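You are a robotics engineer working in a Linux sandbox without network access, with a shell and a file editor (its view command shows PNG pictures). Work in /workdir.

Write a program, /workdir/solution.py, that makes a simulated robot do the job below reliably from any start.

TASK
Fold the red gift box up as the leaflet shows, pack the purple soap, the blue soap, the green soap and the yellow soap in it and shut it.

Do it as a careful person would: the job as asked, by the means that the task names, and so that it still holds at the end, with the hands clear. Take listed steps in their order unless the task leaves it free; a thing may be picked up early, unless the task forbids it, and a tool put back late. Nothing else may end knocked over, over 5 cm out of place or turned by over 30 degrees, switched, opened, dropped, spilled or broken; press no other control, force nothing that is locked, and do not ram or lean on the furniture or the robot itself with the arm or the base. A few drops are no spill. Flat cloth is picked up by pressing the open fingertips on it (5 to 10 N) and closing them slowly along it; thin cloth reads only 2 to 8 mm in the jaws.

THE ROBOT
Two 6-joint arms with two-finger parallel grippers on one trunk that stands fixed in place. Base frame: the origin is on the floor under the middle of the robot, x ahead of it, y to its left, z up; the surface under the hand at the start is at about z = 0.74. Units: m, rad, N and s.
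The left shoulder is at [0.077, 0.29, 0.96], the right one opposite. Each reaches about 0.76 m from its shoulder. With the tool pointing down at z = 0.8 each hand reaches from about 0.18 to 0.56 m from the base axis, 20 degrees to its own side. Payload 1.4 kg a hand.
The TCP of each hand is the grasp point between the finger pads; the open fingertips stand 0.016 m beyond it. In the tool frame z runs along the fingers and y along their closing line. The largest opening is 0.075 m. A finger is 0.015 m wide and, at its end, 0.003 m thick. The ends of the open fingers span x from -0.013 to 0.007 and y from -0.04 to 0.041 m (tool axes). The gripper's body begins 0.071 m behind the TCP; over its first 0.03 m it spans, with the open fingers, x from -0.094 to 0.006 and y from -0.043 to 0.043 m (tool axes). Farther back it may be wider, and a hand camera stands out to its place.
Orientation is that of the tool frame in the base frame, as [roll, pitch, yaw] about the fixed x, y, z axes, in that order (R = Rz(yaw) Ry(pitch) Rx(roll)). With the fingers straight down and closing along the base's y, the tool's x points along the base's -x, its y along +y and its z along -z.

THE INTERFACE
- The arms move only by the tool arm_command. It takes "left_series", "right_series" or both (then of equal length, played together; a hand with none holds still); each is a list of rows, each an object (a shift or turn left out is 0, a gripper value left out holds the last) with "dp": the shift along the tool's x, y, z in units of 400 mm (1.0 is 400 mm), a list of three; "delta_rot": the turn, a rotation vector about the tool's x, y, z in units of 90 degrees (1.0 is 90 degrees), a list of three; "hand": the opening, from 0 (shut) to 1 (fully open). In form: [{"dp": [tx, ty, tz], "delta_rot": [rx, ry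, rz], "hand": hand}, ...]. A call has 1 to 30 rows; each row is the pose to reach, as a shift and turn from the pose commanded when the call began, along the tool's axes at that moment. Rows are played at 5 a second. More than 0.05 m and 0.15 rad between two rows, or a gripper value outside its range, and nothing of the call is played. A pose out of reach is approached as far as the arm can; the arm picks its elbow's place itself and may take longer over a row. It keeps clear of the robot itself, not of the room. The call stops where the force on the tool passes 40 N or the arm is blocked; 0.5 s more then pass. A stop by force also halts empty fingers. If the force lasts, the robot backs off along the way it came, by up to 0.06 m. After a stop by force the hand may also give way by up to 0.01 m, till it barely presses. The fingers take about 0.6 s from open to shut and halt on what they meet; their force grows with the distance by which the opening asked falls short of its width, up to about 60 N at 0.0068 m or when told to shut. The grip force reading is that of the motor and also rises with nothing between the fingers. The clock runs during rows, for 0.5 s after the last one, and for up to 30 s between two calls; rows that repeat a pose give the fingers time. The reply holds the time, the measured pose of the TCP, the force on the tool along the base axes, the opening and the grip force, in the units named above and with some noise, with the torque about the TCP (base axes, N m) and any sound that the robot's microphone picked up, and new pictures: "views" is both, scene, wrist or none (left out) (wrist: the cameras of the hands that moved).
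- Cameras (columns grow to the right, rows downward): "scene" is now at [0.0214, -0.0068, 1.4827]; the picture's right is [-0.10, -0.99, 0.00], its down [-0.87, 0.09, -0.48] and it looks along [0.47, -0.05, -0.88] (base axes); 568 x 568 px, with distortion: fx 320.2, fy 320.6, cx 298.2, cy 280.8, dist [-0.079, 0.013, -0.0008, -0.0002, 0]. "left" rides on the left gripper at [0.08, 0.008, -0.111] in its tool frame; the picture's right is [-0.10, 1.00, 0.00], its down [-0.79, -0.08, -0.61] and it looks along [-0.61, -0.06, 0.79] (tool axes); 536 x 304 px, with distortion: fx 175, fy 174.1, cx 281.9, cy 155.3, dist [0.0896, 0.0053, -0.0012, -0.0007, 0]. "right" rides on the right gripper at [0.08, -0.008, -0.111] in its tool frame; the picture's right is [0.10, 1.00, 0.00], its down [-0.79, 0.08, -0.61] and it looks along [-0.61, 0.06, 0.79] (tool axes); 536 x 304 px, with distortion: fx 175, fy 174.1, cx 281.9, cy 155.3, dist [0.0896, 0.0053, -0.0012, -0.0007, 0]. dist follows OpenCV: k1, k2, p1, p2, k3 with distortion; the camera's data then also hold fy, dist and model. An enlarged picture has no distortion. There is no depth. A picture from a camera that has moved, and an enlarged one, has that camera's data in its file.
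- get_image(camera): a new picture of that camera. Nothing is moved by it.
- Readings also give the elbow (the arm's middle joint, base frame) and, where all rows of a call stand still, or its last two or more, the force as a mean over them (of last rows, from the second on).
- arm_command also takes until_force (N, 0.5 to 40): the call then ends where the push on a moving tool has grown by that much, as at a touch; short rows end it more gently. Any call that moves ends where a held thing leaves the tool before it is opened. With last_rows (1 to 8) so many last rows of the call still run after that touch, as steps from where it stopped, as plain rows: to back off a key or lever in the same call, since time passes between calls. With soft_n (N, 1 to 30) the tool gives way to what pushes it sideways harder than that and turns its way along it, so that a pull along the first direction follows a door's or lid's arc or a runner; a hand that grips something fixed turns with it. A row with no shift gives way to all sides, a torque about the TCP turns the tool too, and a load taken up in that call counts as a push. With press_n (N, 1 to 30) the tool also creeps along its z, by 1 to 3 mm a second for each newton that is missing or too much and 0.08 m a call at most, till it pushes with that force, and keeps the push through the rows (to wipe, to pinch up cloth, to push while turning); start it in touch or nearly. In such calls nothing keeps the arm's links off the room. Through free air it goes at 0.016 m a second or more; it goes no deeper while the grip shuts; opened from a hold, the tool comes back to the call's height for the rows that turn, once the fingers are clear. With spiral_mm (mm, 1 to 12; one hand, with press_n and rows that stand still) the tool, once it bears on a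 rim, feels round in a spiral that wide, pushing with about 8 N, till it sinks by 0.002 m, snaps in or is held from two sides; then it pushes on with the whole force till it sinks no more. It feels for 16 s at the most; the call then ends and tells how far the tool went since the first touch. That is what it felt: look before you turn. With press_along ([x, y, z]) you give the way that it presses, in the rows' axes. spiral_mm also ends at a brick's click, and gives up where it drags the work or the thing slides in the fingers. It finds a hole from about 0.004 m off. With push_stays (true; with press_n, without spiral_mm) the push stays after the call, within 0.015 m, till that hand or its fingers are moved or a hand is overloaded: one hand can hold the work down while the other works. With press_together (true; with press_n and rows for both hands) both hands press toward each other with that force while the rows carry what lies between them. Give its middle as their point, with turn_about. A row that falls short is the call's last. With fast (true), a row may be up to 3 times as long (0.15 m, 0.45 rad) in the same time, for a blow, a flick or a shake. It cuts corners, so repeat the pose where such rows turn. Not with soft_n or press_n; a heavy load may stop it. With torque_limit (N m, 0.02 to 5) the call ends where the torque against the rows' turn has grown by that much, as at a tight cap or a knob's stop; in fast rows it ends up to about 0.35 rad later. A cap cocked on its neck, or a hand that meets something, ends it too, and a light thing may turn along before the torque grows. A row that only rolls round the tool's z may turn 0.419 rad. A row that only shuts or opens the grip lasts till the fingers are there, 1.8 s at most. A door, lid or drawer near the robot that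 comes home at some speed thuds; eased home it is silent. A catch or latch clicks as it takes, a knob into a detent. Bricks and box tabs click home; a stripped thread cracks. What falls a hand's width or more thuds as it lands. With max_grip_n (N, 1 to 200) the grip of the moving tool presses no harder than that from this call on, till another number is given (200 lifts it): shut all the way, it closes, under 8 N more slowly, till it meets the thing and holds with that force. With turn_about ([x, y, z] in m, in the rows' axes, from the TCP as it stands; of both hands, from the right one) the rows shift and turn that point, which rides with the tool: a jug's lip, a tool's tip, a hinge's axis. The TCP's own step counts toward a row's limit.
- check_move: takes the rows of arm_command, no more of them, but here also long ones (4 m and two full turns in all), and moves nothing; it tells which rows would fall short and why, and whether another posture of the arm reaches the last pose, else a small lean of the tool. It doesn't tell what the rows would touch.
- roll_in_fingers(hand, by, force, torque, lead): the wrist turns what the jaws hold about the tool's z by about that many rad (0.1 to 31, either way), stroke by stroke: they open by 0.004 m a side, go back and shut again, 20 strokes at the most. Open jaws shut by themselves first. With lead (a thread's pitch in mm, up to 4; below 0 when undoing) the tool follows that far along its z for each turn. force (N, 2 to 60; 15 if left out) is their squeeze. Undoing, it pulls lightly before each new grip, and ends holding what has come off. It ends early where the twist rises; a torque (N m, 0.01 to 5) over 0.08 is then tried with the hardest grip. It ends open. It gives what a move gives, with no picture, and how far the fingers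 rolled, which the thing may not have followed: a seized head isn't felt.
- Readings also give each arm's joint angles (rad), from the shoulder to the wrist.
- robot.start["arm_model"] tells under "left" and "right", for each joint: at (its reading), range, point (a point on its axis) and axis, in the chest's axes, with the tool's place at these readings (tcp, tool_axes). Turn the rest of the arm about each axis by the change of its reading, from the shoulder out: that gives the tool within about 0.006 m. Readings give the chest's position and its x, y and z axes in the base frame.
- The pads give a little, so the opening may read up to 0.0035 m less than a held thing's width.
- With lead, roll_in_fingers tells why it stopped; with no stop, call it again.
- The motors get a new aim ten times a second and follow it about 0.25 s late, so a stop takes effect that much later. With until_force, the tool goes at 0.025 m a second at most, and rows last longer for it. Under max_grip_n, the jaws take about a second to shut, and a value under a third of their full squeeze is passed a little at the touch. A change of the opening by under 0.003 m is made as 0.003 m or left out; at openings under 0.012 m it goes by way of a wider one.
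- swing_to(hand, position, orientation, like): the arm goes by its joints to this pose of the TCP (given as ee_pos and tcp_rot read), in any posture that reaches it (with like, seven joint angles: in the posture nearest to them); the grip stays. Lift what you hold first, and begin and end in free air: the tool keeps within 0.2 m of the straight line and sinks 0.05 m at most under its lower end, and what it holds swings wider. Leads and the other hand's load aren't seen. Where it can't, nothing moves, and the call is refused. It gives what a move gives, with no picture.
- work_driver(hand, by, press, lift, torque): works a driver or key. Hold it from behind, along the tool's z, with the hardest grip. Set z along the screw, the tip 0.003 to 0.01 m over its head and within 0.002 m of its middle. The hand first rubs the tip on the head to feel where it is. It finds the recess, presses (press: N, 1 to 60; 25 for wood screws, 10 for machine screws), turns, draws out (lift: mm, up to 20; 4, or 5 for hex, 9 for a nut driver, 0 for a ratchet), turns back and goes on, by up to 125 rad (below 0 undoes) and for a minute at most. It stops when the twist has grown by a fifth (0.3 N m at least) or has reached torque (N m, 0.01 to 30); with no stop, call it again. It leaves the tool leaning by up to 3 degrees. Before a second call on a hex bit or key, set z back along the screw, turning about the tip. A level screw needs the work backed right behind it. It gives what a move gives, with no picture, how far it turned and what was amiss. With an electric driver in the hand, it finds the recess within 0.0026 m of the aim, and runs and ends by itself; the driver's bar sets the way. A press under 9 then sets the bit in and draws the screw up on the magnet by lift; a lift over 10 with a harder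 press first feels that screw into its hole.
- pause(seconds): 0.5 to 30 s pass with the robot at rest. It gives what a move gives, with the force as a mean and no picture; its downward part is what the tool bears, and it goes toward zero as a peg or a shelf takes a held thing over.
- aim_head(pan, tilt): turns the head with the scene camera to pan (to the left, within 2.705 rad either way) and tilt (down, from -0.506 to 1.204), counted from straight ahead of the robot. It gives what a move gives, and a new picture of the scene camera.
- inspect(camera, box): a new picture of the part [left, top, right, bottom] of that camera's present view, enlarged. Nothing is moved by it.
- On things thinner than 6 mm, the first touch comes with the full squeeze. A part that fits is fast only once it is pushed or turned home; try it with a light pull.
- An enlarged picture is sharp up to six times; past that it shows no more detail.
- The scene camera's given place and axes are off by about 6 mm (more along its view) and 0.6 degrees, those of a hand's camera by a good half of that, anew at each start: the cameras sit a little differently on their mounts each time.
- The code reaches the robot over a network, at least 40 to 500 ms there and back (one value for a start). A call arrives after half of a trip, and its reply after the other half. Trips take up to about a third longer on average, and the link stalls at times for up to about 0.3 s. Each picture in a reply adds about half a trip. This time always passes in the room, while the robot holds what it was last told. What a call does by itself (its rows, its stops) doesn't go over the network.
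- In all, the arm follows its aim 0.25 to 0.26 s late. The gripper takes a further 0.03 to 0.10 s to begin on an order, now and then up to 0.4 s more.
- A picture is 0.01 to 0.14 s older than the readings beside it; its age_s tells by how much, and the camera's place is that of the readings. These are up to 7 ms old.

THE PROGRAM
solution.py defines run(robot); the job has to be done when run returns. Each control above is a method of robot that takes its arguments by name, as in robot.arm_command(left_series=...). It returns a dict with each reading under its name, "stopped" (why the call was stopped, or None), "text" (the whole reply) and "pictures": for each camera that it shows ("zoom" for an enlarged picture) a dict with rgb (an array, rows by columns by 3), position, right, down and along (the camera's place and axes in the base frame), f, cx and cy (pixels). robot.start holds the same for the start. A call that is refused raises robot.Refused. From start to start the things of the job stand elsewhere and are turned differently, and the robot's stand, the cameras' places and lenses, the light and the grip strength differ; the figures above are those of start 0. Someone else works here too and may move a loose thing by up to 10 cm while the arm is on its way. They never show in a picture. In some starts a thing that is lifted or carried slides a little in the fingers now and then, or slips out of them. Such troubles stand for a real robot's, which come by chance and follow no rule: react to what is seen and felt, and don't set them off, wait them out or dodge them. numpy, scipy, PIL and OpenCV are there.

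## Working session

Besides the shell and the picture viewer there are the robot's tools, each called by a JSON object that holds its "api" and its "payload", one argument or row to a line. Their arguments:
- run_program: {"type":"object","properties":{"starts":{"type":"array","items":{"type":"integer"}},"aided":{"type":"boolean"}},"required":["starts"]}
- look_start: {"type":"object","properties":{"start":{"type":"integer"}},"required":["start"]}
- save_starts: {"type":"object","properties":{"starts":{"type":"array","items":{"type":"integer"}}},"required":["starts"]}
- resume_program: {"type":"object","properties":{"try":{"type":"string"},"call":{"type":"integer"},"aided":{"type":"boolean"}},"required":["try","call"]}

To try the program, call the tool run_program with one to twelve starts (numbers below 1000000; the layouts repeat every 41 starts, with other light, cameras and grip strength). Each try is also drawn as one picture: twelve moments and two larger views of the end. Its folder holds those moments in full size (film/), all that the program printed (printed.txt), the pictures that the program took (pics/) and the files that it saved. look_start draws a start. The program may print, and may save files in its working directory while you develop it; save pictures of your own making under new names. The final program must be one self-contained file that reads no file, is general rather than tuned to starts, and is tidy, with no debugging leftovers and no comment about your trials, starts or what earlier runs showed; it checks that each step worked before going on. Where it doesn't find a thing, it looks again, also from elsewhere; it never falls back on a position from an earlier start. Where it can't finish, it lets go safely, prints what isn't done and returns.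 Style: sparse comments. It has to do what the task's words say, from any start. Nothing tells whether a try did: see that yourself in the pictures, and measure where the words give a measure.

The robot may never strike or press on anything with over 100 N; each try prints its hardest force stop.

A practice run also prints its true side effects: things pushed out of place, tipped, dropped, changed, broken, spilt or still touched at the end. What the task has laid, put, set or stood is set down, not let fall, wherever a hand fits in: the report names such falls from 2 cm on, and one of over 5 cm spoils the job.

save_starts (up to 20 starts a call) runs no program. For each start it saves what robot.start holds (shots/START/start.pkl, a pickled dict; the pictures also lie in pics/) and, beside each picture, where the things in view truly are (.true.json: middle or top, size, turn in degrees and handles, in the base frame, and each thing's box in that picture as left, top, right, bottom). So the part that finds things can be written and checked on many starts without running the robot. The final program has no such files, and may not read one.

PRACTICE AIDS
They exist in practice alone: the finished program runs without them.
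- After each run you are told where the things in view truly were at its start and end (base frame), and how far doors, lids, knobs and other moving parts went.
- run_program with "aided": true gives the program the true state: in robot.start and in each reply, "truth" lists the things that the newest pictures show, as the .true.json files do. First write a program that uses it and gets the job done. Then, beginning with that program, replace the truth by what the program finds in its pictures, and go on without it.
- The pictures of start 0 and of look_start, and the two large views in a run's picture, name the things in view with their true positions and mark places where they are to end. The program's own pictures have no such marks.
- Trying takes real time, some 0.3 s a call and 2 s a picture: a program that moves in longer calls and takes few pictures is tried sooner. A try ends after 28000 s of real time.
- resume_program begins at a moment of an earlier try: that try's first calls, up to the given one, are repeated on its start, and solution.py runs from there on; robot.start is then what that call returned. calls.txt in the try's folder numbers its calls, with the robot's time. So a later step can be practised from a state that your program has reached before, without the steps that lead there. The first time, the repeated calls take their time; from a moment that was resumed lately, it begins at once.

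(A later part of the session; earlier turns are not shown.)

```bash
cd /workdir; cat src/d_room.py src/e_camera.py src/f_see.py src/g_rig.py
```

```text
SOAP = MM * np.array([68, 44, 21])
ROBOT_BLOCKS = [(pose([0.054, 0, 0.815]), np.array([0.114, 0.41, 0.042])),
                (pose([0, 0, 0.8]), np.array([0.045, 0.045, 0.75]))]
ROBOT_BLOCKS += [(pose([0.06, y, 0.9]), np.array([0.05, 0.05, 0.06])) for y in (-0.3, 0.3)]


def distances(P, blocks):
    """Signed distance of each point to the nearest block."""
    near = np.full(P.shape[:-1], 1.0)
    for T, half in blocks:
        d = np.abs((P - T[:3, 3]) @ T[:3, :3]) - half
        near = np.minimum(near, np.linalg.norm(np.maximum(d, 0), axis=-1) + np.minimum(d.max(-1), 0))
    return near


def apart(P, radii, Q, others):
    d = dot(P, P)[..., None] + dot(Q, Q)[..., None, :] - 2 * P @ np.swapaxes(Q, -1, -2)
    return (np.sqrt(np.maximum(d, 0)) - radii[:, None] - others).min((-1, -2))


class Room:
    """What the arms have to keep clear of. The edge's x axis points onto the table."""

    def __init__(self):
        self.edge = None
        self.leaflet = []
        self.soaps = {}

    def depth(self, P):
        return apply(inv(self.edge), P)[..., 0]

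    def table(self):
        if self.edge is None:
            return pose([0, 0, TABLE - 0.1]), np.array([2, 2, 0.1])
        return self.edge @ pose([1, 0, -0.05]), np.array([1, 2, 0.05])

    def clearance(self, hand, q, opening, box=None, other=None, without=(), touching=False):
        """Room to spare in each posture. With touching, the fingertips may meet box, soaps and table."""
        P = spheres(hand, q, opening)
        things = [self.table()] + (box.blocks(without) if box else [])
        things += [(T, SOAP / 2) for name, T in self.soaps.items() if name not in without]
        spare = distances(P, things) - RADII
        spare[..., N_FINGERS:] -= 0.006
        if touching:
            ends = np.flatnonzero(np.tile(FINGER[:, 2] > -0.02, 2))
            spare[..., ends] = 1
        spare = np.minimum(spare, distances(P, self.leaflet) - RADII - 0.015).min(-1)
        spare = np.minimum(spare, (distances(P[..., :-4, :], ROBOT_BLOCKS) - RADII[:-4] - 0.006).min(-1))
        spare = np.minimum(spare, apart(P[..., :N_HAND, :], RADII[:N_HAND], P[..., -7:, :], RADII[-7:]) - 0.005)
        if other is not None:
            spare = np.minimum(spare, apart(P, RADII, other, RADII) - 0.008)
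        return spare


def find_way(start, goal, spare, margin, rng):
    """A list of postures from start to goal between which nothing is in the way, or None."""
    margin = min(margin, spare(np.array([start, goal])).min() - 0.001)

    def free(a, b):
        steps = int(np.abs((b - a) * [1, 1, 0.7, 0.6, 0.5, 0.3]).max() / 0.02) + 2
        return (spare(np.linspace(a, b, steps)) > margin).all()

    low = np.maximum(np.minimum(start, goal) - 0.7, LOW + 0.1)
    high = np.minimum(np.maximum(start, goal) + 0.7, HIGH - 0.1)
    low[2], low[4], high[4] = max(low[2], 0.6), max(low[4], 0.35), min(high[4], 2.8)
    if free(start, goal):
        return [start, goal]
    trees = [[[start]], [[goal]]]
    for attempt in range(500):
        mine, theirs = trees[attempt % 2], trees[1 - attempt % 2]
        aim = rng.uniform(low, high)
        way = min(mine, key=lambda w: np.linalg.norm(w[-1] - aim))
        aim = way[-1] + (aim - way[-1]) * min(1, rng.uniform(0.2, 0.8) / np.linalg.norm(aim - way[-1]))
        if not free(way[-1], aim):
            continue
        mine.append(way + [aim])
        back = min(theirs, key=lambda w: np.linalg.norm(w[-1] - aim))
        if free(aim, back[-1]):
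            way = (way + [aim] + back[::-1])[::-1 if attempt % 2 else 1]
            short = way[:1]
            while len(way) > 1:
                way = way[next(i for i in range(len(way) - 1, 0, -1) if i == 1 or free(way[0], way[i])):]
                short.append(way[0])
            return short
    return None


def camera_pose(picture):
    R = Rotation.from_matrix(np.c_[picture["right"], picture["down"], picture["along"]]).as_matrix()
    return pose(picture["position"], R)


class View:
    """A picture with the pose that its camera is believed to have."""

    def __init__(self, picture, T, white=None):
        self.T = T
        self.f = np.array([picture["f"], picture.get("fy", picture["f"])])
        self.centre = np.array([picture["cx"], picture["cy"]])
        self.dist = np.zeros(5) if picture.get("dist") is None else np.array(picture["dist"], float)
        self.rgb = cv2.GaussianBlur(picture["rgb"].astype(np.float32), (0, 0), 0.7) + 4
        self.size = np.array(self.rgb.shape[1::-1])
        self.white = self.neutral() if white is None else white
        self.rgb /= self.white

    def neutral(self):
        """The colour of the walls and the floor, which are grey."""
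        pixels = self.rgb[::4, ::4].reshape(-1, 3)
        pixels = pixels[(pixels.sum(1) > np.percentile(pixels.sum(1), 50)) & (pixels.max(1) < 254)]
        tint = np.log(pixels / pixels[:, 1:2])
        middle = np.median(tint, 0)
        return np.exp(np.median(tint[np.abs(tint - middle).max(1) < 0.08], 0)).astype(np.float32)

    def project(self, P, T=None):
        T = self.T if T is None else T
        local = (np.asarray(P, float) - T[:3, 3]) @ T[:3, :3]
        x, y = np.moveaxis(local[..., :2] / np.maximum(local[..., 2:], 1e-3), -1, 0)
        k1, k2, p1, p2, k3 = self.dist
        r2 = np.minimum(x * x + y * y, 4)
        s = 1 + r2 * (k1 + r2 * (k2 + r2 * k3))
        return np.stack([x * s + 2 * p1 * x * y + p2 * (r2 + 2 * x * x),
                         y * s + p1 * (r2 + 2 * y * y) + 2 * p2 * x * y], -1) * self.f + self.centre

    def on_plane(self, pixels, z):
        xy = (np.asarray(pixels, float).reshape(-1, 1, 2) - self.centre) / self.f
        xy = cv2.undistortPoints(xy, np.eye(3), self.dist)[:, 0]
        rays = np.c_[xy, np.ones(len(xy))] @ self.T[:3, :3].T
        return self.T[:3, 3] + rays * ((z - self.T[2, 3]) / np.minimum(rays[:, 2:], -1e-3))

    def inside(self, pixels, border=2):
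        return ((pixels > border) & (pixels < self.size - 1 - border)).all(-1)

    def sample(self, pixels):
        where = [pixels[..., 1], pixels[..., 0]]
        return np.stack([map_coordinates(self.rgb[..., i], where, order=1, mode="nearest") for i in range(3)], -1)


def tints(rgb):
    return np.log(rgb[..., 0] / rgb[..., 1]), np.log(rgb[..., 1] / rgb[..., 2])


def is_red(rgb):
    warm, yellow = tints(rgb)
    return (warm > 0.5) & (yellow > -0.2) & (yellow < 0.4)


def is_wood(rgb):
    warm, yellow = tints(rgb)
    return (np.abs(warm - 0.15) < 0.11) & (np.abs(yellow - 0.25) < 0.12) & (rgb[..., 1] > 35)


def rim_points(step=0.005):
    """Points along the panels' outlines with their outward directions, in each panel's own axes."""
    panel, points, outward = [], [], []
    for i, name in enumerate(PANELS):
        for a, b in zip(OUTLINE[name], np.roll(OUTLINE[name], -1, 0)):
            n = int(np.linalg.norm(b - a) / step)
            for t in (np.arange(n) + 0.5) / n if n > 1 else ():
                panel.append(i)
                points.append(a + (b - a) * t)
                outward.append(np.cross(unit(b - a), UP))
    return np.array(panel), np.array(points), np.array(outward)


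RIM_PANEL, RIM_POINTS, RIM_OUT = rim_points()


def first_hit(F, eye, P):
    """Which panel each ray from the eye through P meets first (-1: none), and at what part of the way."""
    hit, part = np.full(len(P), -1), np.full(len(P), 9.0)
    for i, name in enumerate(PANELS):
        R, origin = F[i, :3, :3], F[i, :3, 3]
        e, d = (eye - origin) @ R, (P - eye) @ R
        middle, half = EXTENT[name][0][:3, 3], EXTENT[name][1]
        d = np.where(np.abs(d) < 1e-9, 1e-9, d)
        a, b = (middle - half - e) / d, (middle + half - e) / d
        t, end = np.minimum(a, b).max(1), np.maximum(a, b).min(1)
        met = (t < end) & (t > 0) & (t < part)
        if name[:4] in ("wing", "flap", "inne") or "ear" in name:
            for k in np.flatnonzero(met):
                at = (e + d[k] * (t[k] + end[k]) / 2)[:2] / MM
                met[k] = cv2.pointPolygonTest(np.float32(OUTLINE[name][:, :2] / MM), at, True) > -0.5
        hit[met], part[met] = i, t[met]
    return hit, part


def hidden(eye, P, balls):
    """Whether the robot is in the way from the eye to each point."""
    ray = P - eye
    length = np.linalg.norm(ray, axis=1)
    ray = ray / length[:, None]
    out = np.zeros(len(P), bool)
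    if balls is not None:
        centres = balls[:, :3] - eye
        along = np.clip(ray @ centres.T, 0.03, length[:, None])
        miss = dot(centres, centres) - 2 * along * (ray @ centres.T) + along ** 2
        out = (miss < (balls[:, 3] + 0.005) ** 2).any(1)
    if eye[2] > 1.3:
        out |= (eye + ray * ((0.85 - eye[2]) / ray[:, 2:]))[:, 0] < 0.168
    return out


def stacked(box):
    return np.array(list(box.frames().values()))


def placed(F, panel, local):
    return (F[panel, :3, :3] @ local[..., None])[..., 0] + F[panel, :3, 3]


def contour(view, T, box, balls):
    """The edges that the camera should see: panel, point, pixel, outward normal and what lies beyond."""
    F, eye = stacked(box), T[:3, 3]
    R = F[RIM_PANEL, :3, :3]
    toward = ((eye - placed(F, RIM_PANEL, RIM_POINTS))[:, None] @ R)[:, 0]
    face = np.sign(toward[:, 2:]) * np.where(dot(toward, RIM_OUT) > 0, -1, 1)[:, None]
    local = RIM_POINTS + face * UP * HALF_CARD
    P = placed(F, RIM_PANEL, local)
    along, out = (R @ np.cross(UP, RIM_OUT)[..., None])[..., 0], (R @ RIM_OUT[..., None])[..., 0]
    aside = unit(np.cross(along, P - eye))
    aside *= np.sign(dot(aside, out + R[..., 2] * face))[:, None]
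    pixel = view.project(P, T)
    tangent = view.project(P + MM * along, T) - pixel
    normal = unit(tangent[:, ::-1] * [1, -1] + 1e-9)
    normal *= np.sign(dot(view.project(P + MM * aside, T) - pixel, normal))[:, None]
    keep = view.inside(pixel, 5) & ((P - eye) @ T[:3, 2] > 0.03) & (np.abs(dot(along, unit(P - eye))) < 0.95)
    keep[keep] = ~hidden(eye, P[keep], balls)
    panel, local, P, aside, pixel, normal = (v[keep] for v in (RIM_PANEL, local, P, aside, pixel, normal))
    own, part = first_hit(F, eye, P - 1.2 * MM * aside)
    beyond = first_hit(F, eye, P + 3.5 * MM * aside)[0]
    keep = (own == panel) & ((beyond < 0) | (np.abs(dot(F[beyond, :3, 2], F[panel, :3, 2])) < 0.9))
    return tuple(v[keep] for v in (panel, local, pixel, normal, beyond))


def match_edges(view, T, box, balls, reach):
    """For each expected edge point the nearby edge in the picture, with a weight."""
    panel, local, pixel, normal, beyond = contour(view, T, box, balls)
    s = np.arange(-reach - 3, reach + 3.1, 0.5)
    rgb = view.sample(pixel[:, None] + s[None, :, None] * normal[:, None])
    warm, shade, s = tints(rgb)[0], np.log(rgb[..., 0]), s[6:-6]
    inner, outer = np.s_[:, 3:-9], np.s_[:, 9:-3]
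    outline = (warm[inner] - warm[outer]) * (is_red(rgb[:, 1:-11]) & ~is_red(rgb[:, 11:-1]))
    fold = np.abs(shade[inner] - shade[outer]) * (is_red(rgb[inner]) & is_red(rgb[outer]))
    strength = np.where((beyond < 0)[:, None], outline / 0.2, fold / 0.07)
    j, i = np.argmax(strength * np.exp(-0.5 * (s / reach) ** 2), 1), np.arange(len(panel))
    window = rgb[i[:, None], j[:, None] + np.arange(1, 12)]
    level = np.where((beyond < 0)[:, None], window[..., 1] - 0.4 * window[..., 0], window[..., 0])
    step = level[:, -1:] - level[:, :1]
    share = np.clip((level - level[:, :1]) / np.where(np.abs(step) < 1, 1, step), -0.2, 1.2).mean(1)
    found = pixel + (s[j] + (0.5 - share) * 5.5)[:, None] * normal
    good = (strength[i, j] > 1) & view.inside(found, 3) & ((beyond >= 0) | (window[:, -1, 1] > window[:, 0, 1]))
    weight = np.where(beyond < 0, 1.0, 0.4)
    return (panel[good], local[good], found[good], normal[good], weight[good]), len(panel)


def fit(views, model, spread, balls, reaches, x=None):
    """Fits model(x), which gives a box and a pose for each view, to the edges in the views.
    Returns x, its uncertainty and the counts of matched and of expected edge points."""
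    x = np.zeros(len(spread)) if x is None else x
    for reach in reaches:
        box, poses = model(x)
        matches = [match_edges(view, T, box, balls, reach) for view, T in zip(views, poses)]

        def misfit(x):
            box, poses = model(x)
            F = stacked(box)
            return np.concatenate([
                dot(view.project(placed(F, panel, local), T) - found, normal) * weight
                for view, T, ((panel, local, found, normal, weight), _) in zip(views, poses, matches)])

        for _ in range(3):
            r = misfit(x)
            J = np.array([misfit(x + 0.01 * d) - r for d in np.diag(spread)]).T / 0.01
            w = 0.3 / (1 + (r / max(reach / 5, 0.6)) ** 2)
            H = J.T @ (J * w[:, None]) + np.eye(len(x))
            x = x - np.linalg.solve(H, J.T @ (r * w) + x / spread) * spread
    return x, np.sqrt(np.diag(np.linalg.inv(H))) * spread, int((np.abs(r) < 1).sum()), sum(n for _, n in matches)


def fit_camera(view, box, balls, loose=1.0):
    """The camera's true pose, found from the box in its picture."""
    spread = loose * np.r_[[0.01] * 3, [0.06] * 3]
    tries = [(0, 0)] if loose < 0.5 else [(0, 0), (0.06, 0), (-0.06, 0), (0, 0.06), (0, -0.06)]

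    def model(x):
        return box, [nudged(view.T, x)]

    fits = [fit([view], model, spread, balls, (12, 8, 5, 3, 2), np.r_[0, 0, 0, view.T[:3, :2] @ t]) for t in tries]
    x, doubt, matched, expected = max(fits, key=lambda f: f[2])
    return nudged(view.T, x), doubt, matched, expected


GRID = 0.0025
PLAN = np.stack(np.meshgrid(np.arange(-0.1, 1.0, GRID), np.arange(-0.8, 0.8, GRID), [TABLE], indexing="ij"), -1)[:, :, 0]


def from_above(view, balls):
    """The table's plane as seen from straight above, and where it is in sight."""
    pixels = view.project(PLAN)
    seen = view.inside(pixels) & ((PLAN - view.T[:3, 3]) @ view.T[:3, 2] > 0.3)
    seen[seen] = ~hidden(view.T[:3, 3], PLAN[seen], balls)
    return view.sample(pixels), seen


def find_edge(view, balls):
    """The table's edge on the robot's side, as a pose whose x axis points onto the table."""
    rgb, seen = from_above(view, balls)
    wood = cv2.medianBlur(np.uint8(is_wood(rgb) & seen), 5).astype(bool)
    warm, yellow = tints(rgb)
    floor = seen & (np.abs(warm) < 0.2) & (yellow < 0.1)
    border = wood & cv2.dilate(np.uint8(floor), np.ones((5, 5))).astype(bool)
    border &= ~cv2.erode(np.uint8(wood), np.ones((3, 3))).astype(bool)
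    rim, top = PLAN[border][:, :2], PLAN[wood][::20, :2]
    if len(rim) < 40:
        return None
    best = (0, 0, 0)
    for angle in np.arange(-80, 80, 0.5) * DEG:
        inward = [np.cos(angle), np.sin(angle)]
        depths = rim @ inward
        first = np.percentile(top @ inward, 1)
        for depth in first + np.arange(-0.02, 0.01, 0.002):
            best = max(best, ((np.abs(depths - depth) < 0.003).sum() * (0.03 < depth < 0.55), angle, depth))
    count, angle, depth = best
    if count < 30:
        return None
    inward = np.array([np.cos(angle), np.sin(angle)])
    line = rim[np.abs(rim @ inward - depth) < 0.004]
    normal = np.linalg.svd(line - line.mean(0))[2][1]
    normal *= np.sign(normal @ inward)
    depth = line.mean(0) @ normal
    return pose(np.r_[normal * depth * 1.02, TABLE], frame(UP, np.r_[normal, 0]))


STIFFNESS = np.array([280, 320, 260, 13.5, 13, 10.0])


def jacobian(hand, q):
    T = links(hand, q + np.r_[np.zeros((1, 6)), 1e-5 * np.eye(6)])[0]
    return np.array([gap(T[0], t) for t in T[1:]]).T / 1e-5


class Rig:
    """Moves the hands to true poses and keeps them clear of the room."""

    def __init__(self, robot):
        self.robot, self.reply = robot, robot.start
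        self.arm = {hand: Arm(hand, robot.start) for hand in SIDE}
        self.asked = {hand: self.arm[hand].read(robot.start) for hand in SIDE}
        self.opening = {hand: robot.start[hand + "_opening"] for hand in SIDE}
        self.room, self.box = Room(), None
        self.rng = np.random.default_rng(0)

    def call(self, name, **arguments):
        reply = getattr(self.robot, name)(**arguments)
        if "left_ee_pos" in reply:
            self.reply = reply
        return reply

    def where(self, hand):
        return self.arm[hand].true(self.arm[hand].read(self.reply))

    def aim(self, hand):
        return self.arm[hand].true(self.asked[hand])

    def posture(self, hand):
        return self.arm[hand].solve(self.where(hand))[0]

    def width(self, hand):
        return self.reply[hand + "_opening"]

    def body(self, hand):
        return spheres(hand, self.posture(hand), self.width(hand))

    def balls(self):
        return np.concatenate([np.c_[self.body(hand), RADII] for hand in SIDE])

    def loaded(self, hand, T, force, torque=(0, 0, 0)):
        """The pose to ask for so that the soft arm, standing at T, exerts this force and torque."""
        q = self.arm[hand].solve(T)[0]
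        J = jacobian(hand, q)
        return nudged(T, J @ (J.T @ np.r_[force, torque] / STIFFNESS))

    def rows(self, hand, steps):
        start, out = self.asked[hand] @ inv(TIP), []
        for T, opening in steps:
            step = inv(start) @ T @ inv(TIP)
            out.append({"dp": (step[:3, 3] / 0.4).tolist(), "delta_rot": (rotvec(step) / (np.pi / 2)).tolist(),
                        "hand": float(np.clip(opening / JAWS, 0, 1))})
        return out

    def play(self, paths, **options):
        """Plays lists of poses, or of (pose, opening), for one hand or both. Tells whether all went through."""
        steps = {hand: [(self.asked[hand], self.opening[hand])] for hand in paths}
        for row in zip(*paths.values()):
            goals = {hand: item if isinstance(item, tuple) else (item, steps[hand][-1][1])
                     for hand, item in zip(paths, row)}
            ways = {hand: gap(steps[hand][-1][0], self.arm[hand].order(T)) for hand, (T, _) in goals.items()}
            n = int(max(max(np.linalg.norm(d[:3]) / 0.046, np.linalg.norm(d[3:]) / 0.145) for d in ways.values())) + 1
            for hand, d in ways.items():
                steps[hand] += [(nudged(steps[hand][-1][0], d * (i + 1) / n), goals[hand][1]) for i in range(n)]
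        for first in range(1, max(map(len, steps.values())), 30):
            part = {hand: steps[hand][first:first + 30] for hand in paths}
            reply = self.call("arm_command", **{h + "_series": self.rows(h, part[h]) for h in paths}, **options)
            cut = reply["stopped"] or "out of reach" in reply["text"] or "now the measured" in reply["text"]
            for hand in paths:
                self.asked[hand], self.opening[hand] = part[hand][-1]
                if cut:
                    self.asked[hand] = self.arm[hand].read(reply)
            if cut:
                return False
        return True

    def move(self, hand, T, opening=None, step=0.04, rest=0, **options):
        opening = self.opening[hand] if opening is None else opening
        path = between(self.aim(hand), T, step, min(step * 5, 0.14)) + [T] * rest
        return self.play({hand: [(T, opening) for T in path]}, **options)

    def merit(self, hand, poses, opening, box=None, other="there", without=(), touching=False):
        """Millimetres of room to spare for each pose; near a joint's limit it counts as less."""
        q, room = self.arm[hand].solve(poses)
        merit = room * 80
        able = merit > 0
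        other = self.body(OTHER[hand]) if isinstance(other, str) else other
        spare = self.room.clearance(hand, q[able], opening, box or self.box, other, without, touching)
        merit[able] = np.minimum(merit[able], spare / MM)
        return merit

    def travel(self, hand, T, opening=None, **options):
        opening = self.opening[hand] if opening is None else opening
        arm, other = self.arm[hand], self.body(OTHER[hand])
        widest = max(opening, self.width(hand))
        start, goal = arm.solve(self.aim(hand))[0], arm.solve(T)[0]
        for margin in (0.02, 0.008, 0.0):
            way = find_way(start, goal, lambda q: self.room.clearance(hand, q, widest, self.box, other), margin, self.rng)
            if way:
                break
        else:
            raise Failed(f"there is no clear way for the {hand} hand")
        path = []
        for a, b in zip(way, way[1:]):
            poses = arm.at(np.linspace(a, b, 80))
            last = poses[0]
            for this, following in zip(poses, poses[1:]):
                d = gap(last, following)
                if np.linalg.norm(d[:3]) > 0.045 or np.linalg.norm(d[3:]) > 0.14:
                    path.append(this)
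                    last = this
            path.append(poses[-1])
        return self.play({hand: [(T, opening) for T in path]}, **options)

    def look(self, camera):
        picture = self.call("get_image", camera=camera)["pictures"][camera]
        return picture
```

```bash
cd /workdir; cat dev/x0.py dev/x1.py dev/p6.py
```

```text
import pickle,base64,json
np.set_printoptions(precision=3,suppress=True,linewidth=200)
NAMES={'right side':'side+','left side':'side-','right front ear':'front ear+','left front ear':'front ear-','right back ear':'back ear+','left back ear':'back ear-','front wall':'front','wall top':'rim','inner wall':'inner','back wall':'back','lid':'lid','right lid wing':'wing+','left lid wing':'wing-','lid flap':'flap'}
class Dev(Rig):
    strict=True
    def __init__(s,robot):
        if STATE:
            for h in SIDE: robot.start.setdefault('pictures',{}).setdefault(h,dict(position=[0,0,0],right=[1,0,0],down=[0,1,0],along=[0,0,1]))
        super().__init__(robot); Dev.last=s; s.n=0; s.log=[]; s.truth={}; s.base=None
        if STATE:
            d=pickle.loads(base64.b64decode(STATE)); s.n=d['n']; s.asked=d['asked']; s.opening=d['opening']; s.extra=d['extra']
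            for h in SIDE: s.arm[h].__dict__.update(d['arm'][h])
            s.room.__dict__.update(d['room']); s.box=Box(*d['box']); s.base=d['base']
        else: s.extra={}
    def state(s): return pickle.dumps(dict(n=s.n,asked=s.asked,opening=s.opening,extra=s.extra,arm={h:s.arm[h].__dict__ for h in SIDE},room=s.room.__dict__,box=(s.box.T,s.box.angles),base=s.base))
    def mark(s,name):
        open(f'{name}.pkl','wb').write(s.state()); print('MARK',name,s.n); s.save()
    def save(s): pickle.dump(s.log,open('log.pkl','wb'))
    def call(s,name,**k):
        r=super().call(name,**k); s.n+=1
        more=[l for l in r['text'].split('\n') if not l.startswith(('left_','right_','chest','head pan','clock')) and 'joints allow' not in l and not l.startswith('stops so far')]
        if more and name=='arm_command': print('  !',s.n,' | '.join(more)[:200])
        s.log.append({'n':s.n,'name':name,**{a:b for a,b in r.items() if a not in('pictures','truth')}})
        return r
    def play(s,paths,**k):
        ok=super().play(paths,**k); s.log[-1]['asked']=dict(s.asked); s.log[-1]['state']=s.state(); s.log[-1]['where']={h:s.where(h) for h in SIDE}
        if not ok and s.strict: raise Failed('cut')
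        return ok
    def see(s,quiet=False,cam='scene',pose_too=True):
        r=s.call('get_image',camera=cam); T={t['name'][13:] or 'box':t for t in r['truth'] if t['name'].startswith('red')}
        s.pic=r['pictures'][cam]; s.truth=T
        for k,v in T.items():
            if k in NAMES: s.box.angles[NAMES[k]]=v['now']
        if 'box' in T and T['box']['tilt']<1 and pose_too:
            c=T['box']['centre']; B=lying(c[0],c[1],T['box']['yaw']*DEG); d=gap(s.box.T,B)
            if np.abs(d[:2]).max()>0.0012 or abs(d[5])>0.8*DEG or abs(d[2])>0.001 or np.abs(d[3:5]).max()>0.01: s.box.T=B
        s.log[-1]['state']=s.state()
        if not quiet: print('   ',s.n,{NAMES[k]:v['now'] for k,v in T.items() if k in NAMES and abs(v['now'])>0.7},[T['box'][k] for k in('centre','yaw','tilt')] if 'box' in T else '')
        return T
    def sh(s,h,tag=''):
        B=s.box.T; W=inv(B)@s.where(h); e=gap(s.aim(h),s.where(h)); R=B[:3,:3].T
        print(s.n,tag,h[0],(W[:3,3]*1000+[0,0,1.5]).round(1),'e',(R@e[:3]*1000).round(0),(R@e[3:]/DEG).round(0),'F',(R@s.reply[h+'_force']).round(0),'o',round(s.width(h)*1000,1))
    def zoom(s,cam,p,half):
        c=s.call('get_image',camera=cam)['pictures'][cam]; v=View(c,camera_pose(c),np.ones(3)); u=v.project(p); W,H=v.size; hh=half*H/W
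        x=np.clip(u[0],half,W-half); y=np.clip(u[1],hh,H-hh)
        return s.call('inspect',camera=cam,box=[int(x-half),int(y-hh),int(x+half),int(y+hh)])['pictures']['zoom']
    def park(s,h):
        P=np.array([[x,SIDE[h]*y,z] for x in(0.15,0.2,0.25,0.3) for y in(0.3,0.38,0.46) for z in(0.95,1.0,1.05)])
        T=pose(P,frame(-UP,-unit((P-[0.06,0.3*SIDE[h],0])*[1,1,0]))); m=np.minimum(s.merit(h,T,JAWS),25)+30*np.abs(P[:,1]); s.travel(h,T[np.argmax(m)])
    def calibrate(s,h,n):
        arm=s.arm[h]; N=1500; rng=s.rng
        p=np.array([s.box.point(*x) for x in rng.uniform([-100,-170,50],[130,200,150],(N,3))]); a=rng.uniform(0,6.3,N); t=rng.uniform(0,0.9,N); y=rng.uniform(0,6.3,N)
        T=pose(p,frame(np.c_[np.sin(t)*np.cos(a),np.sin(t)*np.sin(a),-np.cos(t)],np.c_[np.cos(y),np.sin(y),0*y])); T=T[s.merit(h,T,JAWS)>18]
        pic=s.look(h); v=View(pic,None); rim=placed(stacked(s.box),RIM_PANEL,RIM_POINTS); keep=[]
        for X in T:
            u=v.project(rim,X@arm.mount); keep.append((v.inside(u)&~((u[:,1]>130)&(abs(u[:,0]-280)<140))).mean())
        T=T[np.array(keep)>0.4]; Q=arm.solve(T)[0]; ch=[int(np.argmin(np.abs(Q-s.posture(h)).max(1)))]
        while len(ch)<n: ch.append(int(np.argmax(np.min([np.linalg.norm((Q-Q[i])*[2,2,1,1,1,0.6],axis=1) for i in ch],0))))
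        while ch:
            i=min(ch,key=lambda i:np.abs(Q[i]-s.posture(h)).max()); ch.remove(i); s.travel(h,T[i],JAWS); s.learn(h)
        print(h,(arm.errors[:6]/DEG).round(1),(arm.errors[6:9]*1000).round(1),(arm.errors[12:]*1000).round(1))
    def learn(s,h,keep=True):
        arm=s.arm[h]; pic=s.look(h); rd=arm.read(s.reply); v=View(pic,arm.camera(rd),s.extra['white'][h])
        C,doubt,m,n=fit_camera(v,s.box,s.balls(),1.0 if len(arm.views)<2 else 0.4); d=gap(v.T@inv(arm.mount),C@inv(arm.mount))
        print('  ',h[0],m,n,(s.box.T[:3,:3].T@d[:3]*1000).round(1),(s.box.T[:3,:3].T@d[3:]/DEG).round(1))
        if keep and m>0.7*n and m>50: arm.learn(rd,C)
        return d
    def begin(s,n=7):
        st=s.robot.start; c=st['pictures']['scene']; v=View(c,camera_pose(c)); s.box=Box(np.eye(4)); s.extra['white']={h:View(st['pictures'][h],None).white for h in SIDE}; s.extra['white']['scene']=v.white
        b=[t for t in st['truth'] if t['name']=='red gift box'][0]; s.box.T=lying(*b['centre'][:2],b['yaw']*DEG)
        v.T=fit_camera(v,s.box,s.balls(),0.4)[0]; s.room.edge=find_edge(v,s.balls())
        s.room.leaflet=[(s.room.edge@pose([0.343,0,0],turn([0,34*DEG,0]))@pose([0.1,0,0.165]),np.array([0.1,0.6,0.165]))]
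        for i,t in enumerate(t for t in st['truth'] if t['name']=='soap'): s.room.soaps[i]=pose(t['centre'],turn([0,0,t['yaw']*DEG]))
        for h in SIDE: s.park(h)
        for h in SIDE: s.calibrate(h,n); s.park(h)
def tool(p,z,x): return pose(p,frame(np.asarray(z,float),np.asarray(x,float)))

def guarded(f):
    def g(robot):
        try: f(robot)
        except Failed as e: print('FAILED',e)
        finally:
            if Dev.last: Dev.last.save()
    return g
Dev.last=None
def straddle(B,name,inset,lean,w,k,along=0,up=0):
    F=B.but({name:0}).frames()[name]; o,u=F[:3,0],F[:3,2]; f=lean*DEG
    z=-(u*np.cos(f)+o*np.sin(f)); c=o*np.cos(f)-u*np.sin(f)
    p=apply(F,[-inset*MM,along*MM,(1.5+up+3*max(0,-np.sin(f)))*MM])
    return tool(p+c*w*MM/2,z,k*F[:3,1]),p
def push(b,h,T,p,F,M=(0,0,0)):
    return b.loaded(h,T,F,np.cross(p-T[:3,3],F)+M)
def tipvec(th,L,inset): th=th*DEG; return np.array([inset+L*np.cos(th)+1.5*np.sin(th),L*np.sin(th)-1.5*np.cos(th)-1.5])
def stroke(b,h,k,name,d,inset=12,L=48.2,grip=17,P=30,along=0,a0=None,watch=False,fresh=False):
    B=b.box; a0=B.angles[name] if a0 is None else a0; ax=B.frames()[name][:3,1]; v0=tipvec(a0,L,inset); w=v0[0]
    l0=2
    T,p=straddle(B,name,inset,l0,w+8,k,along); over=shifted(T,(v0[1]*MM+0.015)*UP)
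    if fresh: b.travel(h,over,(w+8)*MM)
    else: b.play({h:[(over,(w+8)*MM)]})
    mid=p+0.5*(T[:3,3]-p); T1,p=straddle(B,name,inset,l0,w,k,along)
    b.play({h:[shifted(T,0.008*UP),shifted(T,0.003*UP),shifted(T,0.003*UP)]+[push(b,h,T,mid,-f*UP) for f in(8,18,P)]})
    b.play({h:[(push(b,h,T1,mid,-P*UP),max(0,w-(14 if a0<3 else 30))*MM)]*10},max_grip_n=grip); b.sh(h,'shut %.0f %.0f'%(w,b.reply[h+'_grip_force']))
    w=b.width(h)*1000; n=int(d/6)+1; path=[]
    for l in np.linspace(l0,l0-d,n+1)[1:]:
        T,p=straddle(B,name,inset,l,w,k,along); path.append(push(b,h,T,p,-P*UP,-ax*min(0.35,0.025*(l0-l))))
    b.play({h:path}); b.sh(h,'turned %.0f'%b.reply[h+'_grip_force'])
    if watch: b.see(pose_too=False)
    l=min(l0,l+15); T,p=straddle(B,name,inset,l,b.width(h)*1000,k,along); b.move(h,push(b,h,T,p,-P*UP),step=0.02); b.sh(h,'back')
    if watch: b.see(pose_too=False)
    T2,p=straddle(B,name,inset,l0,75,k,along,up=2)
    b.play({h:[(shifted(T,0.002*UP),b.width(h)+0.008)]*3+[(shifted(T,0.012*UP),JAWS),shifted(T2,0.03*UP)]},max_grip_n=200); b.sh(h,'up'); b.see()
def squeeze(b,h,k,name,goal,L=48.2,P=12,along=0,grip=40):
    B=b.box; a0=B.angles[name]; ax=B.frames()[name][:3,1]; inset=7; v0=tipvec(a0,L,inset); w=v0[0]
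    T,p=straddle(B,name,inset,0,w+12,k,along,up=1); over=shifted(T,(v0[1]*MM+0.012)*UP); b.play({h:[(over,(w+12)*MM)]})
    path=[shifted(T,0.008*UP),T,push(b,h,T,p,-P*UP)]
    for x in np.linspace(w,3,8):
        T,p=straddle(B,name,3,0,x,k,along,up=1); path.append((push(b,h,T,p,-P*UP),max(0,x-6)*MM))
    b.play({h:path+path[-1:]*3},max_grip_n=200); b.sh(h,'squeezed %.0f'%b.reply[h+'_grip_force']); b.see(pose_too=False)
    for l in(-8,-16,-22):
        T,p=straddle(B,name,1.5,l,3,k,along,up=1); b.play({h:[push(b,h,T,p,-P*UP,-ax*0.35)]}); b.sh(h,l); b.see(pose_too=False)
    T2,p=straddle(B,name,1.5,0,3,k,along,up=4)
    b.play({h:[(T,0.02),T2,T2,shifted(T2,0.03*UP),shifted(T2,0.06*UP)]}); b.see()
def pick(b,name,along=0,leans=(2,-15,-30)):
    opts=[(round(min(b.merit(h,np.array([straddle(b.box,name,12,l,66,k,along,2)[0] for l in leans]),0.066,touching=True)),1),h,k) for h in SIDE for k in(1,-1)]
    print(name,opts); return max(opts)[1:]
def pinch(B,name,a,r,k,along=0):
    F=B.but({name:a}).frames()[name]; return tool(apply(F,[r*MM,along*MM,0]),-F[:3,0],k*F[:3,1])
def scoop(b,h,k,name,a,r=18,L=48.2,along=0):
    B=b.box; a0=B.angles[name]; F=B.frames()[name]; ax=F[:3,1]
    T=pinch(B,name,a,r,k,along); z=T[:3,2]; c=np.cross(ax,z); c*=-np.sign(c[2])
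    edge=apply(F,[L*MM,along*MM,-1.5*MM]); top=apply(F,[r*MM,along*MM,1.5*MM])
    depth=(top-edge)@z; outer=edge+c*5*MM+z*depth
    floor=B.but({name:0}).frames()[name][2,3]-1.5*MM+4*MM
    if outer[2]<floor: outer=outer-z*(floor-outer[2])/-z[2]
    w=(outer-top)@c+8*MM; T0=pose(outer-c*w/2,T[:3,:3]); print('scoop w',w,'depth',(outer-edge)@z,b.merit(h,T0[None],w,touching=True))
    b.travel(h,backed(T0,depth+0.012),w); b.move(h,T0,step=0.01,rest=1); b.sh(h,'in')
    path=between(T0,T,0.003); n=len(path)
    b.play({h:[(b.loaded(h,X,-4*UP,-ax*0.6*(i+1)/n),max(0,w-(w+0.01)*(i+1)/n)) for i,X in enumerate(path)]},max_grip_n=200); b.move(h,b.aim(h),0,rest=2); b.sh(h,'scooped %.0f'%b.reply[h+'_grip_force']); b.see(pose_too=False)
def leaning(rng,N,most):
    a=rng.uniform(0,6.3,N); t=most*DEG*np.sqrt(rng.uniform(0,1,N)); y=rng.uniform(0,6.3,N)
    return frame(np.c_[np.sin(t)*np.cos(a),np.sin(t)*np.sin(a),-np.cos(t)],np.c_[np.cos(y),np.sin(y),0*y])
def find_pin(b,h,path,boxes,lo=(-60,-60),hi=(60,60),N=4000,most=50):
    o=OTHER[h]; B=b.box; rng=b.rng
    P=apply(B.T,MM*np.c_[rng.uniform(lo,hi,(N,2)),np.full(N,1.5)]); R=leaning(rng,N,most)
    T=pose(P+UP*(0.007*np.abs(R[:,2,0])+0.003*np.abs(R[:,2,1]))[:,None],R)
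    m=b.merit(h,T,0,other=None,touching=True); T,m=T[m>3],m[m>3]
    for X,w in path[::max(1,len(path)//6)]+path[-1:]:
        m=np.minimum(m,apart(spheres(h,b.arm[h].solve(T)[0],0),RADII,spheres(o,b.arm[o].solve(X)[0],w),RADII)/MM-8); T,m=T[m>0],m[m>0]
    for X in boxes: m=np.minimum(m,b.merit(h,T,0,box=X,other=None,touching=True))
    if not len(m): return None,-9
    i=np.argmax(np.minimum(m,20)-8*T[:,2,2]); return T[i],m[i]
def pin(b,h,T,P=22):
    b.travel(h,shifted(T,0.03*UP),0); b.play({h:[shifted(T,0.01*UP),shifted(T,0.003*UP)]+[b.loaded(h,T,-f*UP) for f in(5,12,P)]}); b.sh(h,'pin')
def unpin(b,h,T): b.play({h:[b.loaded(h,T,-8*UP),T,shifted(T,0.03*UP),shifted(T,0.07*UP)]})
def fork(B,name,lean,d,w,k,L,along=0,root=None):
    F=B.frames()[name]; ax=F[:3,1]; o=np.cross(ax,UP); f=lean*DEG
    z=-(UP*np.cos(f)+o*np.sin(f)); c=o*np.cos(f)-UP*np.sin(f)
    edge=apply(F,[L*MM,along*MM,-1.5*MM]); on_edge=F[:3,0]@c>0
    tip=edge+d*MM*(z if on_edge else -F[:3,0])
    return tool(tip-c*w*MM/2,z,k*ax),(edge if on_edge else tip)
def sweep_path(B,name,angles,leans,d,ws,k,L,along=0):
    return [(fork(B.but({name:a}),name,l,d,w,k,L,along),w*MM,B.but({name:a})) for a,l,w in zip(angles,leans,ws)]
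def moment(b,h,F): return (np.array(b.reply[h+'_wrist_torque'])+np.cross(np.array(b.reply[h+'_ee_pos'])-F[:3,3],b.reply[h+'_force']))@F[:3,1]
def sweep_side(b,name,goal=170,M=0.25):
    B=b.box; a0=B.angles[name]; A=np.arange(a0,goal+1,(goal-a0)/16); d=min(12,48*np.sin(a0*DEG)-3); best=[]
    for h in SIDE:
        for k in(1,-1):
            for l0,l1 in((20,0),(10,0),(20,20),(10,-15),(3,-15)):
              for along in(-30,0,30):
                S=sweep_path(B,name,A,np.interp(A,[60,goal],[l0,l1]),d,np.interp(A,[a0,80],[60,30]),k,48.2,along)
                m=min(b.merit(h,s[0][0][None],s[1],box=s[2],other=None,touching=True,without=[name])[0] for s in S[::4]); best.append((min(m,15)+l0/5,h,k,l0,l1,along,S))
    best.sort(key=lambda x:-x[0])
    for m,h,k,l0,l1,along,S in best[:12]:
        Tp,mp=find_pin(b,OTHER[h],[(s[0][0],s[1]) for s in S],[s[2] for s in S[::4]]); print(m,h,k,l0,l1,along,mp)
        if mp>5: break
    o=OTHER[h]; b.park(h); pin(b,o,Tp); T0=S[0][0][0]; out=np.cross(B.frames()[name][:3,1],UP)
    b.travel(h,shifted(T0,0.035*UP+0.008*out),S[0][1]); b.move(h,shifted(T0,0.006*out),step=0.01,rest=1); b.sh(h,'in')
    rows=[]
    for (T,p),w,X in S:
        F=X.frames()[name]; a=X.angles[name]; r=np.linalg.norm(np.cross(p-F[:3,3],F[:3,1])); Fp=M/r*min(1,(a-a0)/20)
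        f=Fp*F[:3,2]-np.interp(a,[30,70],[6,1])*F[:3,0]
        rows.append(((push(b,h,T,p,f),w),b.loaded(o,Tp,-22*UP-f*[0.7,0.7,0])))
    for i in range(0,len(rows),3):
        b.play({h:[r[0] for r in rows[i:i+3]],o:[r[1] for r in rows[i:i+3]]}); j=min(i+2,len(rows)-1); b.sh(h,'%.0f M %.2f'%(A[j],moment(b,h,B.frames()[name]))); b.see(pose_too=False)
    b.play({h:[(s[0][0],s[1]) for s in S[::-1] if s[2].angles[name]>70][::2],o:[b.loaded(o,Tp,-22*UP)]*20}); b.move(h,shifted(b.aim(h),0.04*UP)); b.see(pose_too=False)
    b.park(h); unpin(b,o,Tp); b.park(o); b.see()
def drag(b,h,D):
    B=b.box; R=leaning(b.rng,300,10); T=pose(B.point(0,0,3),R); m=np.minimum(b.merit(h,shifted(T,0.003*UP),0,touching=True),b.merit(h,shifted(T,D+0.003*UP),0,touching=True)); T=T[np.argmax(m)]
    pin(b,h,T,10); b.play({h:[b.loaded(h,X,-10*UP+4*unit(D)) for X in between(T,shifted(T,D),0.015)]}); unpin(b,h,shifted(T,D)); b.see()
def run(robot):
    b=Dev(robot); pass
    drag(b,'left',np.array([0.05,-0.14,0])); b.park('left')
    for name in('side+','side-'):
        h,k=pick(b,name)
        for i in range(4):
            a=b.box.angles[name]
            if a>14: break
            stroke(b,h,k,name,20 if a<3 else 34,inset=12 if a<3 else 7,P=27,grip=16,fresh=i==0)
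        else: b.save(); return
        b.mark('pre'+name); sweep_side(b,name); b.mark(name)
```

```bash
cd /workdir; ls pics | head -80; ls runs; ls runs/029_start26 runs/029_start26/pics | head -80; cat dev/lay.py dev/S.py dev/ck.py dev/mont.py; cat shots/0/pics/*scene*.true.json 2>/dev/null | head -c 5000; ls shots/0 shots/0/*
```

```text
m.png
002_start1
005_start19
006_start19
007_start19
008_start4
009_start4
010_start4
011_start4
012_start4
013_start4
014_start34
015_start34
016_start34
017_start34
018_start0
018_start34
018_start4
019_start25
020_start34
021_start34
022_start34
023_start34
024_start34
025_start34
026_start34
027_start34
028_start26
029_start26
runs/029_start26:
calls.txt
film
film.png
log.pkl
pics
preside+.pkl
printed.txt
side+.pkl
solution.py

runs/029_start26/pics:
052_scene.json
052_scene.png
063_scene.json
063_scene.png
072_scene.json
072_scene.png
080_scene.json
080_scene.png
089_scene.json
089_scene.png
091_scene.json
091_scene.png
093_scene.json
093_scene.png
095_scene.json
095_scene.png
097_scene.json
097_scene.png
099_scene.json
099_scene.png
102_scene.json
102_scene.png
107_scene.json
107_scene.png
115_scene.json
115_scene.png
exec(open('/workdir/dev/S.py').read())
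def draw(s,ax=None,boxes=(),S=400):
    im=np.full((S,int(S*1.4),3),255,np.uint8); px=lambda P:np.int32(np.c_[(0.7-np.array(P)[:,1])*S,(0.95-np.array(P)[:,0])*S])
    L=LAY[s%41]; E=L['edge']
    cv2.fillPoly(im,[px(apply(E,[[0,-1,0],[0,1,0],[0.53,1,0],[0.53,-1,0]]))],(170,210,235))
    for B,c in [(Box(L['T']),(60,60,220))]+[(B,(0,150,0)) for B in boxes]:
        for n,F in B.frames().items(): cv2.polylines(im,[px(apply(F,OUTLINE[n]))],True,c)
    sq=np.array([[1,1,0],[1,-1,0],[-1,-1,0],[-1,1,0]])
    for T in L['soaps']: cv2.fillPoly(im,[px(apply(T,sq*SOAP/2))],(160,60,60))
    if L['leaflet'] is not None: cv2.polylines(im,[px(apply(L['leaflet'],sq*[0.091,0.21,0]))],True,(0,0,0))
    cv2.polylines(im,[px(sq*[0.114,0.41,0]+[0.054,0,0])],True,(90,90,90))
    for y in(-.3,.3): cv2.circle(im,tuple(px([[0.06,y]])[0]),int(0.49*S),(200,200,200))
    cv2.putText(im,str(s),(5,20),0,0.7,(0,0,0),2); return im
if os.path.exists('/workdir/dev/lay.pkl'): LAY=pickle.load(open('/workdir/dev/lay.pkl','rb'))
else:
    LAY={}
    for s in range(41):
        st=start(s); th=truth(s); b=[t for t in th if t['name']=='red gift box']; 
        for f in('left','right'):
            th=th+json.load(open(f'/workdir/shots/{s}/pics/000_{f}.true.json'))['things']
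        g=lambda n:{tuple(t['centre']):t for t in th if t['name']==n}.values()
        b=list(g('red gift box'))[0]; T=lying(*b['centre'][:2],b['yaw']*DEG)
        balls=np.concatenate([np.c_[spheres(h,joints(h,Arm(h,st).read(st))[0],0.075),RADII] for h in SIDE])
        c=st['pictures']['scene']; v=View(c,camera_pose(c)); E=find_edge(v,balls); lf=list(g('gift box leaflet'))
        ang=None if E is None else np.arctan2(E[1,0],E[0,0])/DEG
        a=0 if s in(0,6,12,17,19,21,26,29,39) else -45; n=np.array([np.cos(a*DEG),np.sin(a*DEG),0])
        d=round((np.array(lf[0]['centre'])@n-0.434)/0.05)*0.05 if lf else 0.2 if s in(39,2) else round(E[:3,3]@n/0.05)*0.05
        print(s,ang and round(ang,1),E is not None and round(E[:3,3]@n,3),round(d,2),len(g('soap')),len(lf),lf and lf[0]['yaw'])
        LAY[s]=dict(T=T,edge=pose(n*d+[0,0,TABLE],frame(UP,n)),soaps=[pose(t['centre'],turn([0,0,t['yaw']*DEG])) for t in g('soap')],leaflet=pose(lf[0]['centre'],turn([0,0,(lf[0]['yaw']+90)*DEG])) if lf else pose(n*(d+0.434)+np.cross(UP,n)*(T[:3,3]@np.cross(UP,n)-0.055)+0.875*UP,frame(UP,n)))
    pickle.dump(LAY,open('/workdir/dev/lay.pkl','wb'))
if __name__=='__main__' and len(sys.argv)>1 and sys.argv[1]=='all':
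    ims=[draw(s,S=260) for s in range(41)]+[draw(0,S=260)*0]
    cv2.imwrite('pics/m.png',np.vstack([np.hstack(ims[i:i+6]) for i in range(0,42,6)]))
import glob,json,pickle,os,sys
for _f in sorted(glob.glob('/workdir/src/[a-w]_*.py')): exec(compile(open(_f).read(),_f,'exec'))
np.set_printoptions(precision=3,suppress=True,linewidth=200)
def load(p):
    c=json.load(open(p+'.json')); c={k:(np.array(v) if isinstance(v,list) else v) for k,v in c.items()}
    c['rgb']=cv2.imread(p+'.png')[:,:,::-1].copy(); return c
def start(s): return pickle.load(open(f'/workdir/shots/{s}/start.pkl','rb'))
def truth(s): return json.load(open(f'/workdir/shots/{s}/pics/000_scene.true.json'))['things']
import pickle,sys,glob
run=glob.glob('/workdir/runs/%s*'%sys.argv[1])[0]; n=int(sys.argv[2]); L=pickle.load(open(run+'/log.pkl','rb'))
e=[r for r in L if r['n']<=n and 'state' in r][-1]; d=pickle.loads(e['state']); d['n']=n
pickle.dump(d,open('/workdir/ck.pkl','wb')); print(run,n,'from',e['n'])
import sys,cv2,numpy as np
# usage: mont.py cols width files...
cols=int(sys.argv[1]); w=int(sys.argv[2]); ims=[]
for f in sys.argv[3:]:
    im=cv2.imread(f); im=cv2.resize(im,(w,int(im.shape[0]*w/im.shape[1])),interpolation=cv2.INTER_AREA if w<im.shape[1] else cv2.INTER_CUBIC)
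    g=np.percentile(im,97); im=(255*np.clip(im/max(g,60),0,1)**0.75).astype(np.uint8)
    cv2.putText(im,f.split('/')[-1][:-4],(3,14),0,0.5,(0,255,255),1); ims.append(im)
rows=[]
for i in range(0,len(ims),cols):
    r=ims[i:i+cols]; h=max(x.shape[0] for x in r)
    r=[np.pad(x,((0,h-x.shape[0]),(0,0),(0,0))) for x in r]+[np.zeros((h,w,3),np.uint8)]*(cols-len(r))
    rows.append(np.hstack(r))
cv2.imwrite('/workdir/pics/m.png',np.vstack(rows))
{"time_s": 0.0, "things": [{"name": "red gift box", "centre": [0.401, -0.169, 0.741], "size": [0.183, 0.173, 0.003], "yaw": 145.0, "tilt": 0, "foot_top_z": [0.74, 0.743], "box": [299, 267, 388, 330]}, {"name": "soap", "centre": [0.552, 0.159, 0.75], "size": [0.068, 0.044, 0.021], "yaw": -144.0, "tilt": 0, "foot_top_z": [0.74, 0.761], "box": [212, 243, 234, 255]}, {"name": "red gift box inside", "top": [0.4, -0.17, 0.743], "size": [0.156, 0.136], "yaw": 145.0}, {"name": "soap", "centre": [0.399, 0.144, 0.75], "size": [0.068, 0.044, 0.021], "yaw": 167.0, "tilt": 0, "foot_top_z": [0.74, 0.761], "box": [213, 282, 237, 310]}, {"name": "soap", "centre": [0.341, 0.048, 0.75], "size": [0.068, 0.044, 0.021], "yaw": -33.0, "tilt": 0, "foot_top_z": [0.74, 0.761], "box": [248, 297, 277, 329]}, {"name": "soap", "centre": [0.546, 0.067, 0.75], "size": [0.068, 0.044, 0.021], "yaw": -100.0, "tilt": 0, "foot_top_z": [0.74, 0.761], "box": [239, 236, 266, 255]}, {"name": "red gift box right side", "centre": [0.307, -0.102, 0.741], "moves": "turns", "axis": [0.58, 0.81, 0.0], "pivot": [0.327, -0.116, 0.741], "now": 0.0, "shut_open": [90.0, 0.0], "box": [291, 299, 359, 345]}, {"name": "red gift box right back ear", "centre": [0.243, -0.192, 0.741], "handles": [[0.235, -0.211, 0.741]], "moves": "turns", "axis": [-0.81, 0.58, 0.0], "pivot": [0.258, -0.169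, 0.741], "now": 0.0, "shut_open": [90.0, 0.0], "box": [351, 330, 379, 352]}, {"name": "red gift box right front ear", "centre": [0.372, -0.01, 0.741], "handles": [[0.389, 0.006, 0.741]], "moves": "turns", "axis": [0.81, -0.58, 0.0], "pivot": [0.355, -0.034, 0.741], "now": -0.0, "shut_open": [90.0, 0.0], "box": [273, 289, 299, 313]}, {"name": "red gift box back wall", "centre": [0.337, -0.259, 0.741], "moves": "turns", "axis": [-0.81, 0.58, 0.0], "pivot": [0.351, -0.24, 0.741], "now": -0.0, "shut_open": [90.0, 0.0], "box": [360, 273, 405, 339]}, {"name": "red gift box right lid wing", "centre": [0.188, -0.287, 0.741], "handles": [[0.171, -0.288, 0.741]], "moves": "turns", "axis": [0.58, 0.81, 0.0], "pivot": [0.205, -0.295, 0.741], "now": 0.0, "shut_open": [90.0, 0.0], "box": [381, 338, 420, 361]}, {"name": "red gift box front wall", "centre": [0.466, -0.079, 0.741], "moves": "turns", "axis": [0.81, -0.58, 0.0], "pivot": [0.452, -0.098, 0.741], "now": -0.0, "shut_open": [90.0, 0.0], "box": [282, 248, 319, 298]}, {"name": "red gift box inner wall", "centre": [0.497, -0.035, 0.741], "handles": [[0.506, -0.022, 0.741]], "moves": "turns", "axis": [0.81, -0.58, 0.0], "pivot": [0.483, -0.054, 0.741], "now": -0.0, "shut_open": [90.0, 0.0], "box": [267, 238, 299, 287]}, {"name": "red gift box wall top", "centre": [0.481, -0.056, 0.741], "moves": "turns", "axis": [0.81, -0.58, 0.0], "pivot": [0.479, -0.059, 0.741], "now": -0.0, "shut_open": [90.0, 0.0], "box": [281, 260, 300, 288]}, {"name": "red gift box lid", "centre": [0.276, -0.345, 0.741], "moves": "turns", "axis": [-0.81, 0.58, 0.0], "pivot": [0.323, -0.279, 0.741], "now": 0.0, "shut_open": [90.0, 0.0], "box": [379, 283, 463, 359]}, {"name": "red gift box left side", "centre": [0.496, -0.236, 0.741], "moves": "turns", "axis":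 [-0.58, -0.81, 0.0], "pivot": [0.476, -0.222, 0.741], "now": 0.0, "shut_open": [90.0, 0.0], "box": [384, 255, 394, 272]}]}shots/0/start.pkl

shots/0:
pics
start.pkl

shots/0/pics:
000_left.json
000_left.png
000_left.true.json
000_right.json
000_right.png
000_right.true.json
000_scene.json
000_scene.png
000_scene.true.json
```

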